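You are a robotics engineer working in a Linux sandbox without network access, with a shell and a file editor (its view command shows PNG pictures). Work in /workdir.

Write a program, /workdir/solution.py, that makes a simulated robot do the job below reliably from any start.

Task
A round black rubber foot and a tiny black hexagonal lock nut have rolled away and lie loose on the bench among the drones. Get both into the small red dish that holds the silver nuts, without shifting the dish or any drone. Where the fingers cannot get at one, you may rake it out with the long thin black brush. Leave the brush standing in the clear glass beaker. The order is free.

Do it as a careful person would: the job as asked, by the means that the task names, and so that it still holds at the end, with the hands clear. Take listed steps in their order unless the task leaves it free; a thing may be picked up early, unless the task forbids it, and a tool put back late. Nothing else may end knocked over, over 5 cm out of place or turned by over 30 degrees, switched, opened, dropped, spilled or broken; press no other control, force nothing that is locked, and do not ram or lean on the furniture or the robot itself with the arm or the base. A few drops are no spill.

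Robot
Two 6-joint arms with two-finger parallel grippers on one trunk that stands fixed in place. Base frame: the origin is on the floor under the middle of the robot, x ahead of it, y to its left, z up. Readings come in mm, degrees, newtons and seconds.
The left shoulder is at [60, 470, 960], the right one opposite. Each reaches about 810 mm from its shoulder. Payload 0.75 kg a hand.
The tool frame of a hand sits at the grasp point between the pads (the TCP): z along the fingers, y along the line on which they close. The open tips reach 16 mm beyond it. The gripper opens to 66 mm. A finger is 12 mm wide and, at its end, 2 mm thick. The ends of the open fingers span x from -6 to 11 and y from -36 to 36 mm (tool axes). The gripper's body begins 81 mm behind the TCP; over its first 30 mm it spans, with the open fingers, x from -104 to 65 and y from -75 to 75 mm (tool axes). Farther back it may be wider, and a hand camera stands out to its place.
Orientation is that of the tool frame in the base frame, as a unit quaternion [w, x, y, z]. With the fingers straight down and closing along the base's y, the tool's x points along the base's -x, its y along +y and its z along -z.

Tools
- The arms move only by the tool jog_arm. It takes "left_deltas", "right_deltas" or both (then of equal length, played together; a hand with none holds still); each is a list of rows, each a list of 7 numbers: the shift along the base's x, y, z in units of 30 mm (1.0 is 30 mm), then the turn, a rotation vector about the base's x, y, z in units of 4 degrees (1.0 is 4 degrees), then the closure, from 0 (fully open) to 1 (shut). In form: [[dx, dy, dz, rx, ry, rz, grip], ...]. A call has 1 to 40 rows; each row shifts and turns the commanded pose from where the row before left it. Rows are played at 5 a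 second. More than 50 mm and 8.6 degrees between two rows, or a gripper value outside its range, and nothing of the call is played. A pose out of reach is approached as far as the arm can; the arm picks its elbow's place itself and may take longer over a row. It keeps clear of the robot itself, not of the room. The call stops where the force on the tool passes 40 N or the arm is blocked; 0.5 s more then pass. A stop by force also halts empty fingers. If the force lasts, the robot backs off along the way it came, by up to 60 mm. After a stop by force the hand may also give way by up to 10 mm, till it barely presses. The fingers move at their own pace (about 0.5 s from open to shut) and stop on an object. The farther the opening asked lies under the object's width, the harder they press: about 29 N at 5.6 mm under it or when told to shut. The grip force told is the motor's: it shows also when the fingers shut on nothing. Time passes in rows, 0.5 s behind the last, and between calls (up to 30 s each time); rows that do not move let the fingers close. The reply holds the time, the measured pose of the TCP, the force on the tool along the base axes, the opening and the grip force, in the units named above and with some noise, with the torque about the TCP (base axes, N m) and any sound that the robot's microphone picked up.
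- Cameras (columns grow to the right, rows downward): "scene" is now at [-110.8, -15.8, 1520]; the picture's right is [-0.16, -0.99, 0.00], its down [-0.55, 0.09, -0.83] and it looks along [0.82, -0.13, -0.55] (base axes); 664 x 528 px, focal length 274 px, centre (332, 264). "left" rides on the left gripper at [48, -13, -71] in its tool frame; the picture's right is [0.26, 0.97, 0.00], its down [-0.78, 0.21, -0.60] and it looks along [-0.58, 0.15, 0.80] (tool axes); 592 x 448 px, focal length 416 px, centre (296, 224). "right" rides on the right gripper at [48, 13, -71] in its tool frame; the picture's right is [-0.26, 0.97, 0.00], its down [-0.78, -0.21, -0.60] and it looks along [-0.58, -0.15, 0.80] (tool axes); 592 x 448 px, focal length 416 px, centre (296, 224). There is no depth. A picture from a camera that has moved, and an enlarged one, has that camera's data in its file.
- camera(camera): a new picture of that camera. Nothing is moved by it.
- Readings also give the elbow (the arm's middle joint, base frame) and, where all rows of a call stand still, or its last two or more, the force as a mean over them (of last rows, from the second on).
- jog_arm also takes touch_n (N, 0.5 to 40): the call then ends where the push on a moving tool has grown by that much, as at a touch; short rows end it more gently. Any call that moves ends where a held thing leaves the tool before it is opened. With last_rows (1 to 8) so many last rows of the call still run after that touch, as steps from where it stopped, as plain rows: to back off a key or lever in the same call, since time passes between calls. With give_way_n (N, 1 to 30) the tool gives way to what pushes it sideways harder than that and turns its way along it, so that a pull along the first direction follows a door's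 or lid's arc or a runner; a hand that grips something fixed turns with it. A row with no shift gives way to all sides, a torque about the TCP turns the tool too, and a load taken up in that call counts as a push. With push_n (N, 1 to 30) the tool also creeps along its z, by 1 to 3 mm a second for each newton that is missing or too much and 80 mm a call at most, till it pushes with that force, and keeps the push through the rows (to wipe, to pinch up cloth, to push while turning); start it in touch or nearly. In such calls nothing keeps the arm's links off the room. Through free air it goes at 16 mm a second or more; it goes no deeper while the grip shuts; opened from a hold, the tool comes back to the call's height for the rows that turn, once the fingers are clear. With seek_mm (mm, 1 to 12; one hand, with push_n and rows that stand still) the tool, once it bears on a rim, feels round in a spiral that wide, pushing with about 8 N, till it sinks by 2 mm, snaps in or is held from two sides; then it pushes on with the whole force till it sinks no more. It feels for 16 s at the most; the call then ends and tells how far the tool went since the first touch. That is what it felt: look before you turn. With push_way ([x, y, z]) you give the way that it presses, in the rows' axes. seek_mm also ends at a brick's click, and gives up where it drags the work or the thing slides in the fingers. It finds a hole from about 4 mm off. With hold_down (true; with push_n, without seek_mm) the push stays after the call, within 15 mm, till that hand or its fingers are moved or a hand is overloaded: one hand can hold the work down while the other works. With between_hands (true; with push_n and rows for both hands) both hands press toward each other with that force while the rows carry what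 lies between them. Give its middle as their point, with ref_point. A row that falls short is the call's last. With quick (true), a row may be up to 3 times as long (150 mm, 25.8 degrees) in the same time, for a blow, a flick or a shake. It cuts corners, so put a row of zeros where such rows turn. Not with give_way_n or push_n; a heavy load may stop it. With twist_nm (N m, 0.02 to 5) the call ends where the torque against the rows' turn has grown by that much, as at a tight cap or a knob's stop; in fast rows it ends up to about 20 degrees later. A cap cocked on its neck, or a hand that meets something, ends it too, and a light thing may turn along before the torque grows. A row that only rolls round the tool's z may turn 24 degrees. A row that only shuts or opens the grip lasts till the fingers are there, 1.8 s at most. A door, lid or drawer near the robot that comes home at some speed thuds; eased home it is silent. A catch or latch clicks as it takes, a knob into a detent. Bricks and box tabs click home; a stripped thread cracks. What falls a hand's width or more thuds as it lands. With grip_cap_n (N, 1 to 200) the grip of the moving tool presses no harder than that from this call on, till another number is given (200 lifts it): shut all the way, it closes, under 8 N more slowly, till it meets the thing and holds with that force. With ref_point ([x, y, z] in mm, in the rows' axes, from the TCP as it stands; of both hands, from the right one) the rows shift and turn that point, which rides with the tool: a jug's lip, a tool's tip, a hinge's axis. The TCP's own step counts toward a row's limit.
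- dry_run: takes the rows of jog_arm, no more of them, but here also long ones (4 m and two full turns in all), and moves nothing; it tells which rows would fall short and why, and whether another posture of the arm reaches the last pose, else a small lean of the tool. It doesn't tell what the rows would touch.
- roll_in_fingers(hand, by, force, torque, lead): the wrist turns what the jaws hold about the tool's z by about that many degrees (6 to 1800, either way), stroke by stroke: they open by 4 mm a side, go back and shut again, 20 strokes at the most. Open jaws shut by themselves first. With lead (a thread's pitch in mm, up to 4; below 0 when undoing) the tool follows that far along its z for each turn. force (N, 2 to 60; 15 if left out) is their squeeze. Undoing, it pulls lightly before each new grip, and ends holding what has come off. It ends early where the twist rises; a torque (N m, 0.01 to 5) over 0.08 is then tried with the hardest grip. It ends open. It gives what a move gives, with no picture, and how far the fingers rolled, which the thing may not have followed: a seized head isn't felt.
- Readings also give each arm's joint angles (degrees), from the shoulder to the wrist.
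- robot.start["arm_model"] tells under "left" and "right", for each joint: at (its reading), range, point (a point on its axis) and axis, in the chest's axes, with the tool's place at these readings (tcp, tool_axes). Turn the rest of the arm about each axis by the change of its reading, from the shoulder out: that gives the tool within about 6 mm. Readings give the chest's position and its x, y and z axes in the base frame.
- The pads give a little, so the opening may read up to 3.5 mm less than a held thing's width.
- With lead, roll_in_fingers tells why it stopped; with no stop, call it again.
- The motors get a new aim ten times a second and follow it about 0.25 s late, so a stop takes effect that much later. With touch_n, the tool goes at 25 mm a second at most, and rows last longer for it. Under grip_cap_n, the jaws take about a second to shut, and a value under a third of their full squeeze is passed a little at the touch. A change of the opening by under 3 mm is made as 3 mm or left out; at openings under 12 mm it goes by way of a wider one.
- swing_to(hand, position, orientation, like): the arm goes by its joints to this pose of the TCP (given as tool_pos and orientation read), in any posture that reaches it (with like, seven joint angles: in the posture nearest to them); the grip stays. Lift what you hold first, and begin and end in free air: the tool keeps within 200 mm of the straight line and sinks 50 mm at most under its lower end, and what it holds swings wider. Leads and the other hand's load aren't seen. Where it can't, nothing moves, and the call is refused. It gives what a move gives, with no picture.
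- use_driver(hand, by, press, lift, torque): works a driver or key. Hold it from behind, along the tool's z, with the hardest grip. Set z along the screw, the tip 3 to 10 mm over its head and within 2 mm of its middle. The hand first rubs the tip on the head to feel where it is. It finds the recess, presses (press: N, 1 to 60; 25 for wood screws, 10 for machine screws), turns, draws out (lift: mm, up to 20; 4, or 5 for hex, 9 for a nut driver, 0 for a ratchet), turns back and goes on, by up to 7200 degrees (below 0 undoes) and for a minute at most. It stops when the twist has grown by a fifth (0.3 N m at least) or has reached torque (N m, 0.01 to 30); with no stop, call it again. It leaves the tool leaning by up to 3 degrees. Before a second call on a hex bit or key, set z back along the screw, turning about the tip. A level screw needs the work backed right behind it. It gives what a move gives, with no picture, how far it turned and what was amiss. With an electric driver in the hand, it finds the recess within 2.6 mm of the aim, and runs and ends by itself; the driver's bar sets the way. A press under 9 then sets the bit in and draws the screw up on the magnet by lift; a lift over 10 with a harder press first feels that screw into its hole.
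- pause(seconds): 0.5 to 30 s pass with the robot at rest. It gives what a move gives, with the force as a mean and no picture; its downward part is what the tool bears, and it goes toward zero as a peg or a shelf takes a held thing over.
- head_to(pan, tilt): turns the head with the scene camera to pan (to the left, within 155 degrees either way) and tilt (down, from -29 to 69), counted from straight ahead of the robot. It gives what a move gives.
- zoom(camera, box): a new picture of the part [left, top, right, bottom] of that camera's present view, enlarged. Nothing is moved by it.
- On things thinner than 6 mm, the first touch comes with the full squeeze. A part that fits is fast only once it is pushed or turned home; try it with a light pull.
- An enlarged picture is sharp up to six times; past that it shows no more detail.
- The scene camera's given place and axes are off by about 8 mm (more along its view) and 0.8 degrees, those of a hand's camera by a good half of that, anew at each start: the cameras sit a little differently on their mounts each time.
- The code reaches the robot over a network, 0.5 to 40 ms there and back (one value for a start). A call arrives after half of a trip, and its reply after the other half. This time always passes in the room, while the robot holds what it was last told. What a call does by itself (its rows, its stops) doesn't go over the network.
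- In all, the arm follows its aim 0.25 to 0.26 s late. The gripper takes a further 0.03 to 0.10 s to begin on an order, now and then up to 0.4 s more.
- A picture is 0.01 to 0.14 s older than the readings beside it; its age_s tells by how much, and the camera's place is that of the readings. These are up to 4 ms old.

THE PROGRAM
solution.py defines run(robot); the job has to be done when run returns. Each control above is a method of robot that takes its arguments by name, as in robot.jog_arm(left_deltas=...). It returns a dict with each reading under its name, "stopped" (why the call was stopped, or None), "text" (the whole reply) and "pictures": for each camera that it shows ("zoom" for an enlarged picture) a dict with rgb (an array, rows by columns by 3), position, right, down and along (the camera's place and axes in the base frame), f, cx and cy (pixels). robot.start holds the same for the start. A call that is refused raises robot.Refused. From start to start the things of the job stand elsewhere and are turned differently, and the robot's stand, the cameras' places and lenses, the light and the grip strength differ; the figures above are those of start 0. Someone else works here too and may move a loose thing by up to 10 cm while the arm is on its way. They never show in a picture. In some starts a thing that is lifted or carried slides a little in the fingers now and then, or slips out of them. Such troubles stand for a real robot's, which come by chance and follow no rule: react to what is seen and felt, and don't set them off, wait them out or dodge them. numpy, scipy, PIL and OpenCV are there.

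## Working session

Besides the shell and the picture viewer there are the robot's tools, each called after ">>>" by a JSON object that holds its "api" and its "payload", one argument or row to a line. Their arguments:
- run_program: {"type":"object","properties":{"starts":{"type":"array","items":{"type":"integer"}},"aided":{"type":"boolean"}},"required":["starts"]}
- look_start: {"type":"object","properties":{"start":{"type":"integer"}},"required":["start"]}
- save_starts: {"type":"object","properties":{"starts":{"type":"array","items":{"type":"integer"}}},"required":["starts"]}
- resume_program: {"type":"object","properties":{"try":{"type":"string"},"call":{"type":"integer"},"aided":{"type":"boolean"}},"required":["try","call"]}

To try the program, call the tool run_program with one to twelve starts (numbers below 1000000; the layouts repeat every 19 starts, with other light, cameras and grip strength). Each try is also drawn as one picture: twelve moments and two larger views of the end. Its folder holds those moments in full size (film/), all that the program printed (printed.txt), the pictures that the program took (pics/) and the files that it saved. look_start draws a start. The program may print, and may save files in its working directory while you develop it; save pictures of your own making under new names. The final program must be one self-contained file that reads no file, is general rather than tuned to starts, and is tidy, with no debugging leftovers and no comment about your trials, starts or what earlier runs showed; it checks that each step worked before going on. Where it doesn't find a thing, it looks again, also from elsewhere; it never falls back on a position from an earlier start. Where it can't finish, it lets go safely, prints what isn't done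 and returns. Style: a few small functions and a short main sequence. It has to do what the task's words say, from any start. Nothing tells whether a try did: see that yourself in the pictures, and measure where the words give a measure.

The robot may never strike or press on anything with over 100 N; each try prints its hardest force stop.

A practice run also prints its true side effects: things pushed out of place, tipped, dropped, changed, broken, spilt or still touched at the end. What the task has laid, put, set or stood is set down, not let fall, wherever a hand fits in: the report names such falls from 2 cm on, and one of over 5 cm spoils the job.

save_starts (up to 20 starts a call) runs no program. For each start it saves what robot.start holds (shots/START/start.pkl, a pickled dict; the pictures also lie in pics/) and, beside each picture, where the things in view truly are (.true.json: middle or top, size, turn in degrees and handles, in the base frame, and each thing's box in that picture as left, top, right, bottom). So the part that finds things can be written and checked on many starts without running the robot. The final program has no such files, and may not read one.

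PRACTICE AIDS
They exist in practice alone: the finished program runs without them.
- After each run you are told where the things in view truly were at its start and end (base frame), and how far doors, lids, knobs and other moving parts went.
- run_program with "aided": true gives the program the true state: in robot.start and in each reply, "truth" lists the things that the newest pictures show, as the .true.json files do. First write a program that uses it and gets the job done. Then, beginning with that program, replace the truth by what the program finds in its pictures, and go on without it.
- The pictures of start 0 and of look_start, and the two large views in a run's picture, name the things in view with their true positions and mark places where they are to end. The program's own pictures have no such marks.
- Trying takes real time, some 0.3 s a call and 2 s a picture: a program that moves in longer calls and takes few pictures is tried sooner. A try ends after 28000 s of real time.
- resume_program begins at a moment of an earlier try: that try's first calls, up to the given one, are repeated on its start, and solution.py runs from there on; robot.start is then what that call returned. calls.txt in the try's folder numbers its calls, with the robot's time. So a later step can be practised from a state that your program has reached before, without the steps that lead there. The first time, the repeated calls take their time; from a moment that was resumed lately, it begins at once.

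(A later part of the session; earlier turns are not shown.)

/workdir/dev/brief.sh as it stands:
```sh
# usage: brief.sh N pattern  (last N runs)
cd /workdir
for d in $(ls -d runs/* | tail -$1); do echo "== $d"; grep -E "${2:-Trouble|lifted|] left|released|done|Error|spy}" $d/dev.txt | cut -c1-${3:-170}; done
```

>>> {"api": "run_program", "payload": {
  "starts": [24,22,16,27,28,29,30,31],
  "aided": true
}}

```text
start 24: the program ran to its end; ended at 489 s after 373 calls; force stops 0; side effects: none; picture: runs/024_start24/film.png
truly, at the start (base frame, mm): rubber foot middle [383.0, -51.0, 911.0], turned -35.0 degrees; nut dish middle [494.0, 27.0, 911.0], turned -55.0 degrees; flux brush middle [397.0, 152.0, 906.0], turned -90.0 degrees; lab beaker middle [604.0, 274.0, 947.0], turned 91.0 degrees; cargo drone tracking ball middle [412.0, -509.0, 1109.0], turned 178.0 degrees; cargo drone tracking ball middle [411.0, -493.0, 1076.0], turned 178.0 degrees; screw-on propeller middle [373.0, -425.0, 1000.0], turned -90.0 degrees; cargo drone motor middle [379.0, -436.0, 987.0], turned to -0.0 degrees (shut 0.0, open 360.0); long-range drone motor middle [412.0, -418.0, 920.0], turned to 0.0 degrees (shut 0.0, open 360.0); cargo drone middle [489.0, -578.0, 1000.0], turned 178.0 degrees; screw-on propeller middle [360.0, -720.0, 1000.0], turned -90.0 degrees; cargo drone motor middle [370.0, -713.0, 987.0], turned to -0.0 degrees (shut 0.0, open 360.0); screw-on propeller middle [585.0, -432.0, 1000.0], turned -90.0 degrees; cargo drone motor middle [591.0, -443.0, 987.0], turned to -0.0 degrees (shut 0.0, open 360.0); spare nut middle [464.0, 41.0, 906.0], turned -36.0 degrees; cargo drone tracking ball middle [617.0, -536.0, 1000.0],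 turned 178.0 degrees
truly, at the end (base frame, mm): rubber foot middle [490.0, 31.0, 913.0], turned -43.0 degrees; nut dish middle [495.0, 25.0, 911.0], turned -55.0 degrees; lock nut middle [512.0, 5.0, 906.0], turned 11.0 degrees; flux brush middle [455.0, 126.0, 906.0], turned -117.0 degrees; lab beaker middle [604.0, 274.0, 947.0], turned 91.0 degrees; cargo drone tracking ball middle [412.0, -509.0, 1109.0], turned 178.0 degrees; cargo drone tracking ball middle [411.0, -493.0, 1076.0], turned 178.0 degrees; screw-on propeller middle [373.0, -425.0, 1000.0], turned -90.0 degrees; cargo drone motor middle [379.0, -436.0, 987.0], turned to -0.0 degrees (shut 0.0, open 360.0); propeller nut middle [412.0, -418.0, 938.0], turned -90.0 degrees; long-range drone motor middle [412.0, -418.0, 920.0], turned to 0.0 degrees (shut 0.0, open 360.0); cargo drone middle [489.0, -578.0, 1000.0], turned 178.0 degrees; screw-on propeller middle [360.0, -720.0, 1000.0], turned -90.0 degrees; cargo drone motor middle [370.0, -713.0, 987.0], turned to -0.0 degrees (shut 0.0, open 360.0); screw-on propeller middle [585.0, -432.0, 1000.0], turned -90.0 degrees; cargo drone motor middle [591.0, -443.0, 987.0], turned to -0.0 degrees (shut 0.0, open 360.0)
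truly, parts that move: cargo drone motor turns from 0 (shut) to 360 (open) degrees: -0 at the start, -0 to -0 on the way, -0 at the end; long-range drone motor turns from 0 (shut) to 360 (open) degrees: 0 at the start, 0 to 0 on the way, 0 at the end; cargo drone motor turns from 0 (shut) to 360 (open) degrees: -0 at the start, -0 to -0 on the way, -0 at the end; cargo drone motor turns from 0 (shut) to 360 (open) degrees: -0 at the start, -0 to -0 on the way, -0 at the end; long-range drone motor turns from 0 (shut) to 360 (open) degrees: 0 at the start, 0 to 0 on the way, 0 at the end; cargo drone motor turns from 0 (shut) to 360 (open) degrees: -0 at the start, -0 to -0 on the way, -0 at the end; long-range drone motor turns from 0 (shut) to 360 (open) degrees: 0 at the start, 0 to 0 on the way, 0 at the end; long-range drone motor turns from 0 (shut) to 360 (open) degrees: 0 at the start, 0 to 0 on the way, 0 at the end

start 22: the program ran to its end; ended at 348 s after 296 calls; force stops 0; side effects: none; picture: runs/024_start22/film.png
truly, at the start (base frame, mm): rubber foot middle [320.0, 4.0, 911.0], turned 52.0 degrees; nut dish middle [449.0, 69.0, 911.0], turned -46.0 degrees; flux brush middle [347.0, 152.0, 906.0], turned -90.0 degrees; lab beaker middle [434.0, 396.0, 947.0], turned -10.0 degrees; cargo drone tracking ball middle [362.0, -509.0, 1109.0], turned 178.0 degrees; cargo drone tracking ball middle [361.0, -493.0, 1076.0], turned 178.0 degrees; screw-on propeller middle [323.0, -425.0, 1000.0], turned -90.0 degrees; cargo drone motor middle [329.0, -436.0, 987.0], turned to -0.0 degrees (shut 0.0, open 360.0); propeller nut middle [362.0, -418.0, 938.0], turned -90.0 degrees; cargo drone middle [439.0, -578.0, 1000.0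], turned 178.0 degrees; long-range drone motor middle [362.0, -418.0, 920.0], turned to 0.0 degrees (shut 0.0, open 360.0); screw-on propeller middle [535.0, -432.0, 1000.0], turned -90.0 degrees; screw-on propeller middle [310.0, -720.0, 1000.0], turned -90.0 degrees; cargo drone motor middle [541.0, -443.0, 987.0], turned to -0.0 degrees (shut 0.0, open 360.0); cargo drone tracking ball middle [567.0, -536.0, 1000.0], turned 178.0 degrees; propeller nut middle [552.0, -436.0, 938.0], turned -90.0 degrees
truly, at the end (base frame, mm): rubber foot middle [443.0, 78.0, 913.0], turned 65.0 degrees; nut dish middle [449.0, 69.0, 911.0], turned -46.0 degrees; flux brush middle [450.0, 377.0, 971.0], turned 130.0 degrees; lab beaker middle [434.0, 396.0, 947.0], turned -10.0 degrees; cargo drone tracking ball middle [362.0, -509.0, 1109.0], turned 178.0 degrees; cargo drone tracking ball middle [361.0, -493.0, 1076.0], turned 178.0 degrees; screw-on propeller middle [323.0, -425.0, 1000.0], turned -90.0 degrees; cargo drone motor middle [329.0, -436.0, 987.0], turned to -0.0 degrees (shut 0.0, open 360.0); long-range drone motor middle [362.0, -418.0, 920.0], turned to 0.0 degrees (shut 0.0, open 360.0); cargo drone middle [439.0, -578.0, 1000.0], turned 178.0 degrees; screw-on propeller middle [535.0, -432.0, 1000.0], turned -90.0 degrees; screw-on propeller middle [310.0, -720.0, 1000.0], turned -90.0 degrees; cargo drone motor middle [541.0, -443.0, 987.0], turned to -0.0 degrees (shut 0.0, open 360.0); cargo drone motor middle [320.0, -713.0, 987.0], turned to -0.0 degrees (shut 0.0, open 360.0); cargo drone tracking ball middle [567.0, -536.0, 1000.0], turned 178.0 degrees; long-range drone middle [485.0, -305.0, 945.0], turned -94.0 degrees
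truly, parts that move: cargo drone motor turns from 0 (shut) to 360 (open) degrees: -0 at the start, -0 to -0 on the way, -0 at the end; long-range drone motor turns from 0 (shut) to 360 (open) degrees: 0 at the start, 0 to 0 on the way, 0 at the end; cargo drone motor turns from 0 (shut) to 360 (open) degrees: -0 at the start, -0 to -0 on the way, -0 at the end; cargo drone motor turns from 0 (shut) to 360 (open) degrees: -0 at the start, -0 to -0 on the way, -0 at the end; long-range drone motor turns from 0 (shut) to 360 (open) degrees: 0 at the start, 0 to 0 on the way, 0 at the end; cargo drone motor turns from 0 (shut) to 360 (open) degrees: -0 at the start, -0 to -0 on the way, -0 at the end; long-range drone motor turns from 0 (shut) to 360 (open) degrees: 0 at the start, 0 to 0 on the way, 0 at the end; long-range drone motor turns from 0 (shut) to 360 (open) degrees: 0 at the start, 0 to 0 on the way, 0 at the end

start 16: the program ran to its end; ended at 212 s after 168 calls; force stops 0; side effects: none; picture: runs/024_start16/film.png
truly, at the start (base frame, mm): rubber foot middle [404.0, 45.0, 911.0], turned 117.0 degrees; nut dish middle [480.0, -20.0, 911.0], turned -90.0 degrees; flux brush middle [347.0, 152.0, 906.0], turned -90.0 degrees; lab beaker middle [419.0, 135.0, 947.0], turned 99.0 degrees; cargo drone tracking ball middle [362.0, -509.0, 1109.0], turned 178.0 degrees; cargo drone tracking ball middle [361.0, -493.0, 1076.0], turned 178.0 degrees; screw-on propeller middle [323.0, -425.0, 1000.0], turned -90.0 degrees; cargo drone motor middle [329.0, -436.0, 987.0], turned to -0.0 degrees (shut 0.0, open 360.0); propeller nut middle [362.0, -418.0, 938.0], turned -90.0 degrees; cargo drone middle [439.0, -578.0, 1000.0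], turned 178.0 degrees; long-range drone motor middle [362.0, -418.0, 920.0], turned to 0.0 degrees (shut 0.0, open 360.0); screw-on propeller middle [310.0, -720.0, 1000.0], turned -90.0 degrees; screw-on propeller middle [535.0, -432.0, 1000.0], turned -90.0 degrees; cargo drone motor middle [320.0, -713.0, 987.0], turned to -0.0 degrees (shut 0.0, open 360.0); cargo drone motor middle [541.0, -443.0, 987.0], turned to -0.0 degrees (shut 0.0, open 360.0); cargo drone tracking ball middle [567.0, -536.0, 1000.0], turned 178.0 degrees
truly, at the end (base frame, mm): rubber foot middle [480.0, -10.0, 913.0], turned 88.0 degrees; nut dish middle [480.0, -20.0, 911.0], turned -90.0 degrees; lock nut middle [479.0, -33.0, 906.0], turned 17.0 degrees; flux brush middle [424.0, 113.0, 971.0], turned 105.0 degrees; lab beaker middle [420.0, 135.0, 947.0], turned 99.0 degrees; cargo drone tracking ball middle [362.0, -509.0, 1109.0], turned 178.0 degrees; cargo drone tracking ball middle [361.0, -493.0, 1076.0], turned 178.0 degrees; screw-on propeller middle [323.0, -425.0, 1000.0], turned -90.0 degrees; cargo drone motor middle [329.0, -436.0, 987.0], turned to -0.0 degrees (shut 0.0, open 360.0); propeller nut middle [362.0, -418.0, 938.0], turned -90.0 degrees; long-range drone motor middle [362.0, -418.0, 920.0], turned to 0.0 degrees (shut 0.0, open 360.0); cargo drone middle [439.0, -578.0, 1000.0], turned 178.0 degrees; screw-on propeller middle [535.0, -432.0, 1000.0], turned -90.0 degrees; screw-on propeller middle [310.0, -720.0, 1000.0], turned -90.0 degrees; cargo drone motor middle [541.0, -443.0, 987.0], turned to -0.0 degrees (shut 0.0, open 360.0); cargo drone motor middle [320.0, -713.0, 987.0], turned to -0.0 degrees (shut 0.0, open 360.0)
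truly, parts that move: cargo drone motor turns from 0 (shut) to 360 (open) degrees: -0 at the start, -0 to -0 on the way, -0 at the end; long-range drone motor turns from 0 (shut) to 360 (open) degrees: 0 at the start, 0 to 0 on the way, 0 at the end; cargo drone motor turns from 0 (shut) to 360 (open) degrees: -0 at the start, -0 to -0 on the way, -0 at the end; cargo drone motor turns from 0 (shut) to 360 (open) degrees: -0 at the start, -0 to -0 on the way, -0 at the end; cargo drone motor turns from 0 (shut) to 360 (open) degrees: -0 at the start, -0 to -0 on the way, -0 at the end; long-range drone motor turns from 0 (shut) to 360 (open) degrees: 0 at the start, 0 to 0 on the way, 0 at the end; long-range drone motor turns from 0 (shut) to 360 (open) degrees: 0 at the start, 0 to 0 on the way, 0 at the end; long-range drone motor turns from 0 (shut) to 360 (open) degrees: 0 at the start, 0 to 0 on the way, 0 at the end

start 27: the program ran to its end; ended at 241 s after 193 calls; force stops 0; side effects: none; picture: runs/024_start27/film.png
truly, at the start (base frame, mm): rubber foot middle [462.0, -156.0, 911.0], turned -162.0 degrees; nut dish middle [506.0, -3.0, 911.0], turned 67.0 degrees; lock nut middle [410.0, -263.0, 904.0], turned -70.0 degrees; flux brush middle [397.0, 102.0, 906.0], turned -90.0 degrees; lab beaker middle [480.0, 129.0, 947.0], turned 83.0 degrees; propeller nut middle [441.0, -225.0, 938.0], turned -90.0 degrees; long-range drone motor middle [441.0, -225.0, 920.0], turned to 0.0 degrees (shut 0.0, open 360.0); spare nut middle [483.0, -17.0, 906.0], turned 82.0 degrees; spare nut middle [491.0, 4.0, 906.0], turned 116.0 degrees; spare nut middle [510.0, -36.0, 906.0], turned 86.0 degrees; spare nut middle [522.0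, -12.0, 906.0], turned 90.0 degrees; spare nut middle [526.0, 11.0, 906.0], turned 73.0 degrees; screw-on propeller middle [373.0, -475.0, 1000.0], turned -90.0 degrees; cargo drone motor middle [379.0, -486.0, 987.0], turned to -0.0 degrees (shut 0.0, open 360.0); long-range drone middle [534.0, -355.0, 945.0], turned -94.0 degrees; propeller middle [581.0, -191.0, 904.0], turned 157.0 degrees
truly, at the end (base frame, mm): rubber foot middle [462.0, -156.0, 911.0], turned -162.0 degrees; nut dish middle [518.0, 15.0, 911.0], turned 67.0 degrees; lock nut middle [512.0, 9.0, 906.0], turned 31.0 degrees; flux brush middle [486.0, 107.0, 971.0], turned 106.0 degrees; lab beaker middle [480.0, 129.0, 947.0], turned 83.0 degrees; cargo drone tracking ball middle [411.0, -559.0, 1109.0], turned 178.0 degrees; cargo drone tracking ball middle [411.0, -543.0, 1076.0], turned 178.0 degrees; screw-on propeller middle [373.0, -475.0, 1000.0], turned -90.0 degrees; cargo drone motor middle [379.0, -486.0, 987.0], turned to -0.0 degrees (shut 0.0, open 360.0); propeller nut middle [411.0, -468.0, 938.0], turned -90.0 degrees; long-range drone motor middle [411.0, -468.0, 920.0], turned to 0.0 degrees (shut 0.0, open 360.0); cargo drone middle [489.0, -628.0, 1000.0], turned 178.0 degrees; propeller nut middle [441.0, -225.0, 938.0], turned -90.0 degrees; screw-on propeller middle [585.0, -482.0, 1000.0], turned -90.0 degrees; long-range drone motor middle [441.0, -225.0, 920.0], turned to 0.0 degrees (shut 0.0, open 360.0); cargo drone motor middle [591.0, -493.0, 987.0], turned to -0.0 degrees (shut 0.0, open 360.0)
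truly, parts that move: long-range drone motor turns from 0 (shut) to 360 (open) degrees: 0 at the start, 0 to 0 on the way, 0 at the end; cargo drone motor turns from 0 (shut) to 360 (open) degrees: -0 at the start, -0 to -0 on the way, -0 at the end; cargo drone motor turns from 0 (shut) to 360 (open) degrees: -0 at the start, -0 to -0 on the way, -0 at the end; long-range drone motor turns from 0 (shut) to 360 (open) degrees: 0 at the start, 0 to 0 on the way, 0 at the end; cargo drone motor turns from 0 (shut) to 360 (open) degrees: -0 at the start, -0 to -0 on the way, -0 at the end; long-range drone motor turns from 0 (shut) to 360 (open) degrees: 0 at the start, 0 to 0 on the way, 0 at the end; cargo drone motor turns from 0 (shut) to 360 (open) degrees: -0 at the start, -0 to -0 on the way, -0 at the end; long-range drone motor turns from 0 (shut) to 360 (open) degrees: 0 at the start, 0 to 0 on the way, 0 at the end

start 28: the program ran to its end; ended at 187 s after 152 calls; force stops 0; side effects: none; picture: runs/024_start28/film.png
truly, at the start (base frame, mm): rubber foot middle [402.0, -163.0, 911.0], turned -112.0 degrees; nut dish middle [505.0, 6.0, 911.0], turned -29.0 degrees; lock nut middle [410.0, -263.0, 904.0], turned -70.0 degrees; flux brush middle [397.0, 102.0, 906.0], turned -90.0 degrees; lab beaker middle [578.0, 279.0, 947.0], turned -65.0 degrees; cargo drone tracking ball middle [412.0, -559.0, 1109.0], turned 178.0 degrees; cargo drone tracking ball middle [411.0, -543.0, 1076.0], turned 178.0 degrees; screw-on propeller middle [373.0, -475.0, 1000.0], turned -90.0 degrees; cargo drone motor middle [379.0, -486.0, 987.0], turned to -0.0 degrees (shut 0.0, open 360.0); propeller nut middle [412.0, -468.0, 938.0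], turned -90.0 degrees; long-range drone motor middle [412.0, -468.0, 920.0], turned to 0.0 degrees (shut 0.0, open 360.0); cargo drone middle [489.0, -628.0, 1000.0], turned 178.0 degrees; screw-on propeller middle [585.0, -482.0, 1000.0], turned -90.0 degrees; cargo drone motor middle [591.0, -493.0, 987.0], turned to -0.0 degrees (shut 0.0, open 360.0); long-range drone middle [535.0, -355.0, 945.0], turned -94.0 degrees; spare nut middle [493.0, 30.0, 906.0], turned -14.0 degrees
truly, at the end (base frame, mm): rubber foot middle [496.0, 11.0, 913.0], turned -80.0 degrees; nut dish middle [505.0, 6.0, 911.0], turned -29.0 degrees; lock nut middle [528.0, -4.0, 906.0], turned -9.0 degrees; flux brush middle [593.0, 257.0, 971.0], turned 123.0 degrees; lab beaker middle [579.0, 278.0, 947.0], turned -67.0 degrees; cargo drone tracking ball middle [412.0, -559.0, 1109.0], turned 178.0 degrees; cargo drone tracking ball middle [411.0, -543.0, 1076.0], turned 178.0 degrees; screw-on propeller middle [373.0, -475.0, 1000.0], turned -90.0 degrees; cargo drone motor middle [379.0, -486.0, 987.0], turned to -0.0 degrees (shut 0.0, open 360.0); propeller nut middle [412.0, -468.0, 938.0], turned -90.0 degrees; long-range drone motor middle [412.0, -468.0, 920.0], turned to 0.0 degrees (shut 0.0, open 360.0); cargo drone middle [489.0, -628.0, 1000.0], turned 178.0 degrees; propeller nut middle [441.0, -225.0, 938.0], turned -90.0 degrees; screw-on propeller middle [585.0, -482.0, 1000.0], turned -90.0 degrees; cargo drone motor middle [591.0, -493.0, 987.0], turned to -0.0 degrees (shut 0.0, open 360.0); long-range drone motor middle [441.0, -225.0, 920.0], turned to 0.0 degrees (shut 0.0, open 360.0)
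truly, parts that move: cargo drone motor turns from 0 (shut) to 360 (open) degrees: -0 at the start, -0 to -0 on the way, -0 at the end; long-range drone motor turns from 0 (shut) to 360 (open) degrees: 0 at the start, 0 to 0 on the way, 0 at the end; cargo drone motor turns from 0 (shut) to 360 (open) degrees: -0 at the start, -0 to -0 on the way, -0 at the end; long-range drone motor turns from 0 (shut) to 360 (open) degrees: 0 at the start, 0 to 0 on the way, 0 at the end; long-range drone motor turns from 0 (shut) to 360 (open) degrees: 0 at the start, 0 to 0 on the way, 0 at the end; cargo drone motor turns from 0 (shut) to 360 (open) degrees: -0 at the start, -0 to -0 on the way, -0 at the end; long-range drone motor turns from 0 (shut) to 360 (open) degrees: 0 at the start, 0 to 0 on the way, 0 at the end; training drone motor turns from 0 (shut) to 360 (open) degrees: -0 at the start, -0 to -0 on the way, -0 at the end

start 29: the program ran to its end; ended at 238 s after 194 calls; force stops 0; side effects: none; picture: runs/024_start29/film.png
truly, at the start (base frame, mm): rubber foot middle [411.0, -87.0, 911.0], turned -20.0 degrees; nut dish middle [519.0, -6.0, 911.0], turned 76.0 degrees; flux brush middle [397.0, 102.0, 906.0], turned -90.0 degrees; lab beaker middle [549.0, 254.0, 947.0], turned 16.0 degrees; cargo drone tracking ball middle [412.0, -559.0, 1109.0], turned 178.0 degrees; cargo drone tracking ball middle [411.0, -543.0, 1076.0], turned 178.0 degrees; screw-on propeller middle [373.0, -475.0, 1000.0], turned -90.0 degrees; cargo drone motor middle [379.0, -486.0, 987.0], turned to -0.0 degrees (shut 0.0, open 360.0); propeller nut middle [412.0, -468.0, 938.0], turned -90.0 degrees; long-range drone motor middle [412.0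, -468.0, 920.0], turned to 0.0 degrees (shut 0.0, open 360.0); cargo drone middle [489.0, -628.0, 1000.0], turned 178.0 degrees; screw-on propeller middle [585.0, -482.0, 1000.0], turned -90.0 degrees; cargo drone motor middle [591.0, -493.0, 987.0], turned to -0.0 degrees (shut 0.0, open 360.0); screw-on propeller middle [360.0, -770.0, 1000.0], turned -90.0 degrees; cargo drone motor middle [370.0, -763.0, 987.0], turned to -0.0 degrees (shut 0.0, open 360.0); long-range drone middle [535.0, -355.0, 945.0], turned -94.0 degrees
truly, at the end (base frame, mm): rubber foot middle [516.0, -17.0, 913.0], turned -26.0 degrees; nut dish middle [519.0, -6.0, 911.0], turned 76.0 degrees; lock nut middle [523.0, 8.0, 906.0], turned 39.0 degrees; flux brush middle [567.0, 236.0, 972.0], turned 144.0 degrees; lab beaker middle [549.0, 253.0, 947.0], turned 16.0 degrees; cargo drone tracking ball middle [412.0, -559.0, 1109.0], turned 178.0 degrees; cargo drone tracking ball middle [411.0, -543.0, 1076.0], turned 178.0 degrees; screw-on propeller middle [373.0, -475.0, 1000.0], turned -90.0 degrees; cargo drone motor middle [379.0, -486.0, 987.0], turned to -0.0 degrees (shut 0.0, open 360.0); propeller nut middle [412.0, -468.0, 938.0], turned -90.0 degrees; long-range drone motor middle [412.0, -468.0, 920.0], turned to 0.0 degrees (shut 0.0, open 360.0); cargo drone middle [489.0, -628.0, 1000.0], turned 178.0 degrees; propeller nut middle [441.0, -225.0, 938.0], turned -90.0 degrees; screw-on propeller middle [585.0, -482.0, 1000.0], turned -90.0 degrees; cargo drone motor middle [591.0, -493.0, 987.0], turned to -0.0 degrees (shut 0.0, open 360.0); long-range drone motor middle [441.0, -225.0, 920.0], turned to 0.0 degrees (shut 0.0, open 360.0)
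truly, parts that move: cargo drone motor turns from 0 (shut) to 360 (open) degrees: -0 at the start, -0 to -0 on the way, -0 at the end; long-range drone motor turns from 0 (shut) to 360 (open) degrees: 0 at the start, 0 to 0 on the way, 0 at the end; cargo drone motor turns from 0 (shut) to 360 (open) degrees: -0 at the start, -0 to -0 on the way, -0 at the end; cargo drone motor turns from 0 (shut) to 360 (open) degrees: -0 at the start, -0 to -0 on the way, -0 at the end; long-range drone motor turns from 0 (shut) to 360 (open) degrees: 0 at the start, 0 to 0 on the way, 0 at the end; long-range drone motor turns from 0 (shut) to 360 (open) degrees: 0 at the start, 0 to 0 on the way, 0 at the end; cargo drone motor turns from 0 (shut) to 360 (open) degrees: -0 at the start, -0 to -0 on the way, -0 at the end; long-range drone motor turns from 0 (shut) to 360 (open) degrees: 0 at the start, 0 to 0 on the way, 0 at the end

start 30: the program ran to its end; ended at 180 s after 150 calls; force stops 0; side effects: none; picture: runs/024_start30/film.png
truly, at the start (base frame, mm): rubber foot middle [487.0, -222.0, 911.0], turned 115.0 degrees; nut dish middle [558.0, -79.0, 911.0], turned 19.0 degrees; lock nut middle [460.0, -313.0, 904.0], turned -70.0 degrees; flux brush middle [447.0, 52.0, 906.0], turned -90.0 degrees; lab beaker middle [614.0, 229.0, 947.0], turned -164.0 degrees; propeller nut middle [491.0, -275.0, 938.0], turned -90.0 degrees; long-range drone motor middle [491.0, -275.0, 920.0], turned to 0.0 degrees (shut 0.0, open 360.0); spare nut middle [537.0, -104.0, 906.0], turned 38.0 degrees; spare nut middle [532.0, -72.0, 906.0], turned 35.0 degrees; spare nut middle [553.0, -63.0, 906.0], turned 68.0 degrees; spare nut middle [562.0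, -97.0, 906.0], turned 43.0 degrees; spare nut middle [576.0, -58.0, 906.0], turned 55.0 degrees; spare nut middle [582.0, -84.0, 906.0], turned 26.0 degrees
truly, at the end (base frame, mm): rubber foot middle [552.0, -83.0, 913.0], turned 54.0 degrees; nut dish middle [558.0, -80.0, 911.0], turned 19.0 degrees; lock nut middle [572.0, -71.0, 906.0], turned 49.0 degrees; flux brush middle [615.0, 212.0, 978.0], turned 129.0 degrees; lab beaker middle [614.0, 229.0, 947.0], turned -164.0 degrees; cargo drone tracking ball middle [461.0, -609.0, 1109.0], turned 178.0 degrees; cargo drone tracking ball middle [461.0, -593.0, 1076.0], turned 178.0 degrees; screw-on propeller middle [423.0, -525.0, 1000.0], turned -90.0 degrees; cargo drone motor middle [429.0, -536.0, 987.0], turned to -0.0 degrees (shut 0.0, open 360.0); propeller nut middle [461.0, -518.0, 938.0], turned -90.0 degrees; long-range drone motor middle [461.0, -518.0, 920.0], turned to 0.0 degrees (shut 0.0, open 360.0); propeller nut middle [491.0, -275.0, 938.0], turned -90.0 degrees; long-range drone motor middle [491.0, -275.0, 920.0], turned to 0.0 degrees (shut 0.0, open 360.0); long-range drone middle [584.0, -405.0, 945.0], turned -94.0 degrees; cargo drone middle [539.0, -678.0, 1000.0], turned 178.0 degrees
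truly, parts that move: long-range drone motor turns from 0 (shut) to 360 (open) degrees: 0 at the start, 0 to 0 on the way, 0 at the end; cargo drone motor turns from 0 (shut) to 360 (open) degrees: -0 at the start, -0 to -0 on the way, -0 at the end; long-range drone motor turns from 0 (shut) to 360 (open) degrees: 0 at the start, 0 to 0 on the way, 0 at the end; long-range drone motor turns from 0 (shut) to 360 (open) degrees: 0 at the start, 0 to 0 on the way, 0 at the end; long-range drone motor turns from 0 (shut) to 360 (open) degrees: 0 at the start, 0 to 0 on the way, 0 at the end; training drone motor turns from 0 (shut) to 360 (open) degrees: -0 at the start, -0 to -0 on the way, -0 at the end; scout drone motor turns from 0 (shut) to 360 (open) degrees: -0 at the start, -0 to -0 on the way, -0 at the end; scout drone motor turns from 0 (shut) to 360 (open) degrees: -0 at the start, -0 to -0 on the way, -0 at the end

start 31: the program ran to its end; ended at 167 s after 139 calls; force stops 0; side effects: none; picture: runs/024_start31/film.png
truly, at the start (base frame, mm): rubber foot middle [335.0, -207.0, 911.0], turned 144.0 degrees; nut dish middle [444.0, -12.0, 911.0], turned -164.0 degrees; lock nut middle [360.0, -313.0, 904.0], turned -70.0 degrees; flux brush middle [347.0, 52.0, 906.0], turned -90.0 degrees; lab beaker middle [442.0, 178.0, 947.0], turned -59.0 degrees; propeller nut middle [391.0, -275.0, 938.0], turned -90.0 degrees; long-range drone motor middle [391.0, -275.0, 920.0], turned to 0.0 degrees (shut 0.0, open 360.0); calibration key middle [605.0, 563.0, 945.0], slid to -0.0 (shut 0.0, open 2.0); propeller middle [531.0, -241.0, 904.0], turned 157.0 degrees; pitch stick middle [653.0, 571.0, 969.0], turned to 0.0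 degrees (shut 0.0, open 24.0); scout drone motor middle [695.0, 359.0, 1059.0], turned to -0.0 degrees (shut 0.0, open 360.0); long-range drone middle [484.0, -405.0, 945.0], turned -94.0 degrees; propeller nut middle [590.0, -286.0, 938.0], turned -90.0 degrees; roll gimbal middle [653.0, 571.0, 936.0], turned to -0.0 degrees (shut 0.0, open 24.0); throttle stick middle [640.0, 659.0, 966.0], turned to -24.0 degrees (shut -24.0, open 24.0); long-range drone motor middle [590.0, -286.0, 920.0], turned to 0.0 degrees (shut 0.0, open 360.0)
truly, at the end (base frame, mm): rubber foot middle [451.0, -8.0, 913.0], turned 150.0 degrees; nut dish middle [444.0, -12.0, 911.0], turned -164.0 degrees; lock nut middle [431.0, -17.0, 906.0], turned 56.0 degrees; flux brush middle [446.0, 153.0, 971.0], turned 105.0 degrees; lab beaker middle [442.0, 178.0, 947.0], turned -59.0 degrees; cargo drone tracking ball middle [361.0, -609.0, 1109.0], turned 178.0 degrees; cargo drone tracking ball middle [361.0, -593.0, 1076.0], turned 178.0 degrees; screw-on propeller middle [323.0, -525.0, 1000.0], turned -90.0 degrees; cargo drone motor middle [329.0, -536.0, 987.0], turned to -0.0 degrees (shut 0.0, open 360.0); propeller nut middle [361.0, -518.0, 938.0], turned -90.0 degrees; long-range drone motor middle [361.0, -518.0, 920.0], turned to 0.0 degrees (shut 0.0, open 360.0); propeller nut middle [391.0, -275.0, 938.0], turned -90.0 degrees; long-range drone motor middle [391.0, -275.0, 920.0], turned to 0.0 degrees (shut 0.0, open 360.0); screw-on propeller middle [535.0, -532.0, 1000.0], turned -90.0 degrees; long-range drone middle [484.0, -405.0, 945.0], turned -94.0 degrees; cargo drone motor middle [541.0, -543.0, 987.0], turned to -0.0 degrees (shut 0.0, open 360.0)
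truly, parts that move: long-range drone motor turns from 0 (shut) to 360 (open) degrees: 0 at the start, 0 to 0 on the way, 0 at the end; calibration key slides from 0 (shut) to 2 (open) mm: -0 at the start, -0 to -0 on the way, -0 at the end; pitch stick turns from 0 (shut) to 24 (open) degrees: 0 at the start, 0 to 0 on the way, 0 at the end; scout drone motor turns from 0 (shut) to 360 (open) degrees: -0 at the start, -0 to -0 on the way, -0 at the end; roll gimbal turns from 0 (shut) to 24 (open) degrees: -0 at the start, -0 to -0 on the way, -0 at the end; throttle stick turns from -24 (shut) to 24 (open) degrees: -24 at the start, -24 to -24 on the way, -24 at the end; long-range drone motor turns from 0 (shut) to 360 (open) degrees: 0 at the start, 0 to 0 on the way, 0 at the end; cargo drone motor turns from 0 (shut) to 360 (open) degrees: -0 at the start, -0 to -0 on the way, -0 at the end
```

```bash
cd /workdir; sh dev/brief.sh 8 "Trouble|done|Error|spy|] left" 150; for s in 24 27; do echo "=== $s"; grep -vE "mount|track|\] dish|contents|touch|centred" runs/024_start$s/dev.txt | cut -c1-210; done
```

```text
== runs/024_start16
[45 57] left lock nut ('err', ([-1.,  0.]), 'z', 902.0, 'tilt', 0, 'dish', [480.0, -20.0])
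Trouble: the rubber foot is not where it was seen
[116 146] left rubber foot ('err', ([-2., -0.]), 'z', 902.0, 'tilt', 0, 'dish', [480.0, -20.0])
All done.
== runs/024_start22
Trouble: the fingers missed the lock nut
Trouble: the lock nut or its goal is nowhere in sight
Trouble: the lock nut or its goal is nowhere in sight
[142 164] left rubber foot ('err', ([ 0.6, -1.9]), 'z', 902.0, 'tilt', 0, 'dish', [449.0, 69.0])
Trouble: the lock nut or its goal is nowhere in sight
Trouble: the lock nut or its goal is nowhere in sight
Trouble: the lock nut or its goal is nowhere in sight
Not done: lock nut
== runs/024_start24
[42 51] left lock nut ('err', ([-4.1, -0.5]), 'z', 902.0, 'tilt', 0, 'dish', [495.0, 25.0])
[85 101] left rubber foot ('err', ([-5.2, -0.3]), 'z', 902.0, 'tilt', 0, 'dish', [495.0, 25.0])
Trouble: the brush is no longer before the fingers
Trouble: the brush cannot be aimed at the beaker
Trouble: the brush cannot be aimed at the beaker
Trouble: the brush cannot be aimed at the beaker
Trouble: the brush cannot be aimed at the beaker
Trouble: the brush cannot be aimed at the beaker
Not done: brush
== runs/024_start27
[42 52] left lock nut ('err', ([-4.1, -5.2]), 'z', 902.0, 'tilt', 0, 'dish', [518.0, 15.0])
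Trouble: the rubber foot is no longer before the fingers
Trouble: the rubber foot is no longer before the fingers
Trouble: the rubber foot is no longer before the fingers
Trouble: the brush is no longer before the fingers
Trouble: the rubber foot is no longer before the fingers
Trouble: the rubber foot is no longer before the fingers
Trouble: the rubber foot is no longer before the fingers
Not done: rubber foot
== runs/024_start28
Trouble: the lock nut is no longer before the fingers
[57 68] left lock nut ('err', ([ 0. , -1.4]), 'z', 902.0, 'tilt', 0, 'dish', [505.0, 6.0])
[99 118] left rubber foot ('err', ([2.3, 1. ]), 'z', 902.0, 'tilt', 0, 'dish', [505.0, 6.0])
All done.
== runs/024_start29
Trouble: the lock nut is no longer before the fingers
Trouble: stopped in row 4 (right hand): the held thing left the tool; the commanded pose is now the measured one
[97 118] left lock nut ('err', ([ 2.5, -0.3]), 'z', 902.0, 'tilt', 0, 'dish', [519.0, -6.0])
[139 168] left rubber foot ('err', ([-1.4,  2.2]), 'z', 902.0, 'tilt', 0, 'dish', [519.0, -6.0])
All done.
== runs/024_start30
[44 54] left lock nut ('err', ([3.2, 3. ]), 'z', 902.0, 'tilt', 0, 'dish', [558.0, -80.0])
[90 107] left rubber foot ('err', ([ 1.4, -0.9]), 'z', 902.0, 'tilt', 0, 'dish', [558.0, -80.0])
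All done.
== runs/024_start31
[45 54] left lock nut ('err', ([-1.9,  2.8]), 'z', 902.0, 'tilt', 0, 'dish', [444.0, -12.0])
[84 99] left rubber foot ('err', ([-2.2,  1.9]), 'z', 902.0, 'tilt', 0, 'dish', [444.0, -12.0])
All done.
=== 24
[10 8] plan lock nut 20.9 right tilt 20 swing -70 elbow 102
[13 14] locate lock nut [ 4.2 31.9  0. ] ('true', [410.0, -213.0, 904.0], 0, ([10.3, -0.1, -4. ]))
[32 37] lifted lock nut 9.1 base [ 3.1 -0.  17.2] shift [-3.8 35.2  2.6]
[32 37] spot [-22.  -2.   0.] -3.9 right tilt 35 swing -10 elbow 64
[40 48] letting go lock nut 9.1 ('err', ([-3. ,  1.2]), 'z', 902.0, 'tilt', 17, 'dish', [494.0, 27.0])
[42 51] left lock nut ('err', ([-4.1, -0.5]), 'z', 902.0, 'tilt', 0, 'dish', [495.0, 25.0])
[50 58] plan rubber foot 10.7 right tilt 30 swing 0 elbow 101
[53 63] locate rubber foot [-7.6 24.4  0. ] ('true', [383.0, -51.0, 911.0], 0, ([ -0.9,  -3.5, -11. ]))
[74 89] lifted rubber foot 21.4 base [ 7.8 -0.  22. ] shift [-10.8  30.3   0.7]
[74 89] spot [13.  1.  0.] -1.8 right tilt 35 swing -5 elbow 65
[83 98] letting go rubber foot 21.1 ('err', ([-4.6,  0.5]), 'z', 903.0, 'tilt', 6, 'dish', [495.0, 25.0])
[85 101] left rubber foot ('err', ([-5.2, -0.3]), 'z', 902.0, 'tilt', 0, 'dish', [495.0, 25.0])
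[93 108] plan brush 1.0 left tilt 30 swing -49 elbow 106 inward -42
[96 114] locate brush [-7.2 24.4  0. ] ('true', [397.0, 152.0, 906.0], 90, ([-8.5, 46.6, -6. ]))
Trouble: the brush is no longer before the fingers
[106 124] plan brush 1.0 left tilt 30 swing -66 elbow 88 inward -42
[109 130] locate brush [-7.4 24.2  0. ] ('true', [444.0, 154.0, 906.0], 90, ([ 1.8, 45.9, -6. ]))
[126 152] lifted brush 6.0 base [22.   0.   8.4] shift [-8.1 23.9  2.3]
[129 160] end [ 625.3  222.  1021.2] expected [ 614.4  250.2 1017.3] ('brush-beaker', ([ -3.,  -7., 159.]), [1023.0, 1188.0], 'tilt', 88, 'beaker', [604.0, 274.0, 947.0], 0)
[131 162] end [ 617.6  216.4 1009.4] expected [ 615.   249.1 1019.9] ('brush-beaker', ([-13.,  21., 157.]), [1022.0, 1187.0], 'tilt', 88, 'beaker', [604.0, 274.0, 947.0], 0)
[133 163] end [ 616.8  216.2 1010. ] expected [ 614.5  249.7 1021.2] ('brush-beaker', ([-16.,  54., 170.]), [1034.0, 1199.0], 'tilt', 88, 'beaker', [604.0, 274.0, 947.0], 0)
[135 164] end [ 616.7  216.6 1010.7] expected [ 613.4  250.2 1020.6] ('brush-beaker', ([-20.,  89., 180.]), [1044.0, 1209.0], 'tilt', 88, 'beaker', [604.0, 274.0, 947.0], 0)
[137 166] end [ 625.1  222.3 1020.7] expected [ 615.4  250.4 1018.6] ('brush-beaker', ([-22., 122., 188.]), [1052.0, 1217.0], 'tilt', 88, 'beaker', [604.0, 274.0, 947.0], 0)
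Trouble: the brush cannot be aimed at the beaker
[148 185] letting go brush 6.0 ('brush-beaker', ([-159., -124.,  -40.]), [899.0, 915.0], 'tilt', 92, 'beaker', [604.0, 274.0, 947.0], 0)
[157 193] plan brush 1.0 left tilt 30 swing -66 elbow 86 inward -42
[160 199] locate brush [-8.8 24.2  0. ] ('true', [445.0, 150.0, 906.0], 90, ([ 1.9, 46.6, -6. ]))
[184 228] lifted brush 6.0 base [23.9 -0.   7. ] shift [-8.6 23.7  2.7]
[187 237] end [ 624.6  221.8 1021.7] expected [ 614.6  250.6 1019.6] ('brush-beaker', ([ -2.,  -7., 160.]), [1024.0, 1189.0], 'tilt', 88, 'beaker', [604.0, 274.0, 947.0], 0)
[189 238] end [ 617.4  216.4 1009.6] expected [ 613.8  249.5 1018.7] ('brush-beaker', ([-13.,  21., 156.]), [1021.0, 1186.0], 'tilt', 88, 'beaker', [604.0, 274.0, 947.0], 0)
[191 240] end [ 617.7  216.6 1009.4] expected [ 616.   250.3 1021.7] ('brush-beaker', ([-15.,  55., 168.]), [1033.0, 1198.0], 'tilt', 88, 'beaker', [604.0, 274.0, 947.0], 0)
[193 241] end [ 617.4  216.4 1009.6] expected [ 614.9  249.2 1020.4] ('brush-beaker', ([-18.,  88., 180.]), [1044.0, 1209.0], 'tilt', 88, 'beaker', [604.0, 274.0, 947.0], 0)
[195 243] end [ 616.7  216.2 1010.1] expected [ 614.6  250.8 1022.3] ('brush-beaker', ([-21., 122., 192.]), [1057.0, 1222.0], 'tilt', 88, 'beaker', [604.0, 274.0, 947.0], 0)
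Trouble: the brush cannot be aimed at the beaker
[204 260] letting go brush 6.0 ('brush-beaker', ([-158., -128.,  -40.]), [899.0, 915.0], 'tilt', 92, 'beaker', [604.0, 274.0, 947.0], 0)
[213 268] plan brush 3.2 left tilt 31 swing -66 elbow 91 inward -32
[216 275] locate brush [-9.1 26.   0. ] ('true', [446.0, 146.0, 906.0], 90, ([ 2.5, 47.5, -6. ]))
[238 302] lifted brush 6.0 base [25.3 -0.   9.6] shift [-9.2 23.4  2.4]
[241 311] end [ 624.4  224.1 1021.7] expected [ 615.2  250.3 1019.4] ('brush-beaker', ([ -4., -11., 161.]), [1025.0, 1190.0], 'tilt', 86, 'beaker', [604.0, 274.0, 947.0], 0)
[243 312] end [ 624.8  221.4 1022.4] expected [ 614.5  249.8 1019.4] ('brush-beaker', ([-14.,  16., 159.]), [1023.0, 1188.0], 'tilt', 86, 'beaker', [604.0, 274.0, 947.0], 0)
[245 314] end [ 623.3  221.2 1022.6] expected [ 613.7  249.5 1020.8] ('brush-beaker', ([-25.,  44., 157.]), [1021.0, 1187.0], 'tilt', 86, 'beaker', [604.0, 274.0, 947.0], 0)
[247 315] end [ 623.8  221.6 1021.7] expected [ 615.2  251.3 1022. ] ('brush-beaker', ([-34.,  74., 156.]), [1020.0, 1186.0], 'tilt', 86, 'beaker', [604.0, 274.0, 947.0], 0)
[249 316] end [ 623.6  222.1 1021.9] expected [ 614.9  249.4 1021. ] ('brush-beaker', ([-42., 103., 155.]), [1020.0, 1185.0], 'tilt', 86, 'beaker', [604.0, 274.0, 947.0], 0)
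Trouble: the brush cannot be aimed at the beaker
[257 333] letting go brush 5.8 ('brush-beaker', ([-158., -134.,  -39.]), [898.0, 918.0], 'tilt', 100, 'beaker', [604.0, 274.0, 947.0], 0)
[266 341] plan brush 4.2 left tilt 26 swing -68 elbow 86 inward -32
[269 348] locate brush [-10.1  27.4   0. ] ('true', [449.0, 139.0, 906.0], 90, ([ 4.3, 48.2, -6. ]))
[292 376] lifted brush 6.0 base [26.  -0.  11.8] shift [-8.5 25.   2.1]
[295 384] end [ 622.6  226.3 1022.5] expected [ 614.   250.5 1020.2] ('brush-beaker', ([ -7.,  -7., 160.]), [1024.0, 1190.0], 'tilt', 85, 'beaker', [604.0, 274.0, 947.0], 0)
[297 386] end [ 624.9  221.4 1022.3] expected [ 615.2  249.6 1020.1] ('brush-beaker', ([-15.,  16., 157.]), [1021.0, 1187.0], 'tilt', 85, 'beaker', [604.0, 274.0, 947.0], 0)
[299 387] end [ 618.5  216.7 1008.8] expected [ 616.   250.2 1019.8] ('brush-beaker', ([-25.,  45., 155.]), [1019.0, 1185.0], 'tilt', 85, 'beaker', [604.0, 274.0, 947.0], 0)
[301 388] end [ 616.4  216.1 1010.3] expected [ 614.   249.1 1021.2] ('brush-beaker', ([-29.,  78., 167.]), [1031.0, 1197.0], 'tilt', 85, 'beaker', [604.0, 274.0, 947.0], 0)
[303 390] end [ 616.8  216.3 1010. ] expected [ 614.4  250.1 1021.4] ('brush-beaker', ([-31., 112., 178.]), [1042.0, 1208.0], 'tilt', 85, 'beaker', [604.0, 274.0, 947.0], 0)
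Trouble: the brush cannot be aimed at the beaker
[313 408] letting go brush 6.0 ('brush-beaker', ([-155., -141.,  -38.]), [899.0, 918.0], 'tilt', 100, 'beaker', [604.0, 274.0, 947.0], 0)
[322 417] plan brush 5.8 left tilt 34 swing -71 elbow 90 inward -32
[325 423] locate brush [-9.9 25.9  0. ] ('true', [452.0, 132.0, 906.0], 90, ([ 8.2, 45.5, -6. ]))
[343 446] lifted brush 6.0 base [24.6 -0.  12.4] shift [-8.7 24.1  2. ]
[346 455] end [ 625.3  222.  1021.3] expected [ 615.1  250.7 1018.8] ('brush-beaker', ([ -9.,  -9., 159.]), [1023.0, 1189.0], 'tilt', 84, 'beaker', [604.0, 274.0, 947.0], 0)
[348 457] end [ 617.6  216.5 1009.5] expected [ 614.7  249.5 1019.8] ('brush-beaker', ([-19.,  19., 157.]), [1022.0, 1187.0], 'tilt', 84, 'beaker', [604.0, 274.0, 947.0], 0)
[350 458] end [ 617.3  216.4 1009.7] expected [ 615.2  248.8 1020.9] ('brush-beaker', ([-21.,  52., 169.]), [1033.0, 1199.0], 'tilt', 84, 'beaker', [604.0, 274.0, 947.0], 0)
[352 459] end [ 617.9  216.5 1009.3] expected [ 615.2  249.7 1019.9] ('brush-beaker', ([-24.,  86., 179.]), [1043.0, 1209.0], 'tilt', 84, 'beaker', [604.0, 274.0, 947.0], 0)
[354 461] end [ 616.5  216.2 1010.2] expected [ 614.2  249.7 1021.6] ('brush-beaker', ([-27., 119., 191.]), [1055.0, 1221.0], 'tilt', 84, 'beaker', [604.0, 274.0, 947.0], 0)
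Trouble: the brush cannot be aimed at the beaker
[364 480] letting go brush 5.8 ('brush-beaker', ([-151., -147.,  -37.]), [899.0, 921.0], 'tilt', 108, 'beaker', [604.0, 274.0, 947.0], 0)
Not done: brush
=== 27
[10 7] plan lock nut 21.2 right tilt 25 swing -70 elbow 104
[13 14] locate lock nut [6.9 3.5 0. ] ('true', [410.0, -263.0, 904.0], 0, ([19.1,  3.2, -4. ]))
[31 37] lifted lock nut 8.8 base [ 3.7  0.  17.5] shift [-10.1   9.2   4.6]
[31 37] spot [12.  2.  0.] -4.3 right tilt 40 swing 10 elbow 65
[40 49] letting go lock nut 8.6 ('err', ([-2.8, -5.7]), 'z', 902.0, 'tilt', 18, 'dish', [518.0, 15.0])
[42 52] left lock nut ('err', ([-4.1, -5.2]), 'z', 902.0, 'tilt', 0, 'dish', [518.0, 15.0])
[50 59] plan rubber foot 16.5 right tilt 40 swing -40 elbow 97
[53 65] locate rubber foot [17.7 20.6  0. ] ('true', [462.0, -156.0, 911.0], 0, ([ 34. ,  19.6, -11. ]))
Trouble: the rubber foot is no longer before the fingers
[63 76] plan rubber foot 16.5 right tilt 40 swing -40 elbow 97
[66 81] locate rubber foot [18.3 20.2  0. ] ('true', [462.0, -156.0, 911.0], 0, ([ 34.6,  19.2, -11. ]))
Trouble: the rubber foot is no longer before the fingers
[76 92] plan rubber foot 16.5 right tilt 40 swing -40 elbow 97
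[79 98] locate rubber foot [18.4 20.6  0. ] ('true', [462.0, -156.0, 911.0], 0, ([ 34.7,  19.6, -11. ]))
Trouble: the rubber foot is no longer before the fingers
[89 108] plan brush 5.4 left tilt 34 swing -45 elbow 112 inward -37
[92 114] locate brush [-13.9 -19.9   0. ] ('true', [397.0, 102.0, 906.0], 90, ([-4.4, 32.9, -6. ]))
Trouble: the brush is no longer before the fingers
[102 124] plan brush 29.3 left tilt 29 swing -42 elbow 87 inward -37
[105 130] locate brush [-15.3 -18.2   0. ] ('true', [429.0, 17.0, 906.0], 90, ([-3.9, 33.4, -6. ]))
[125 155] lifted brush 5.9 base [26.5 -0.  14.8] shift [-15.8 -13.    3. ]
[128 163] end [ 503.1  129.6 1027. ] expected [ 499.9  136.4 1024.6] ('brush-beaker', ([-11., -18., 162.]), [1026.0, 1192.0], 'tilt', 84, 'beaker', [480.0, 129.0, 947.0], 0)
[144 181] letting go brush 5.7 ('brush-beaker', ([  3., -26.,  37.]), [904.0, 1067.0], 'tilt', 90, 'beaker', [480.0, 129.0, 948.0], 1)
[146 185] released ('brush-beaker', ([  6., -22.,  24.]), [894.0, 1047.0], 'tilt', 58, 'beaker', [480.0, 129.0, 947.0], 0)
[154 191] plan rubber foot 16.5 right tilt 40 swing -40 elbow 97
[157 197] locate rubber foot [18.6 20.5  0. ] ('true', [462.0, -156.0, 911.0], 0, ([ 35. ,  19.4, -11. ]))
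Trouble: the rubber foot is no longer before the fingers
[167 208] plan rubber foot 16.5 right tilt 40 swing -40 elbow 97
[170 214] locate rubber foot [19.7 20.2  0. ] ('true', [462.0, -156.0, 911.0], 0, ([ 36. ,  19.1, -11. ]))
Trouble: the rubber foot is no longer before the fingers
[180 225] plan rubber foot 16.5 right tilt 40 swing -40 elbow 97
[183 230] locate rubber foot [19.6 20.3  0. ] ('true', [462.0, -156.0, 911.0], 0, ([ 35.9,  19.3, -11. ]))
Trouble: the rubber foot is no longer before the fingers
Not done: rubber foot
```

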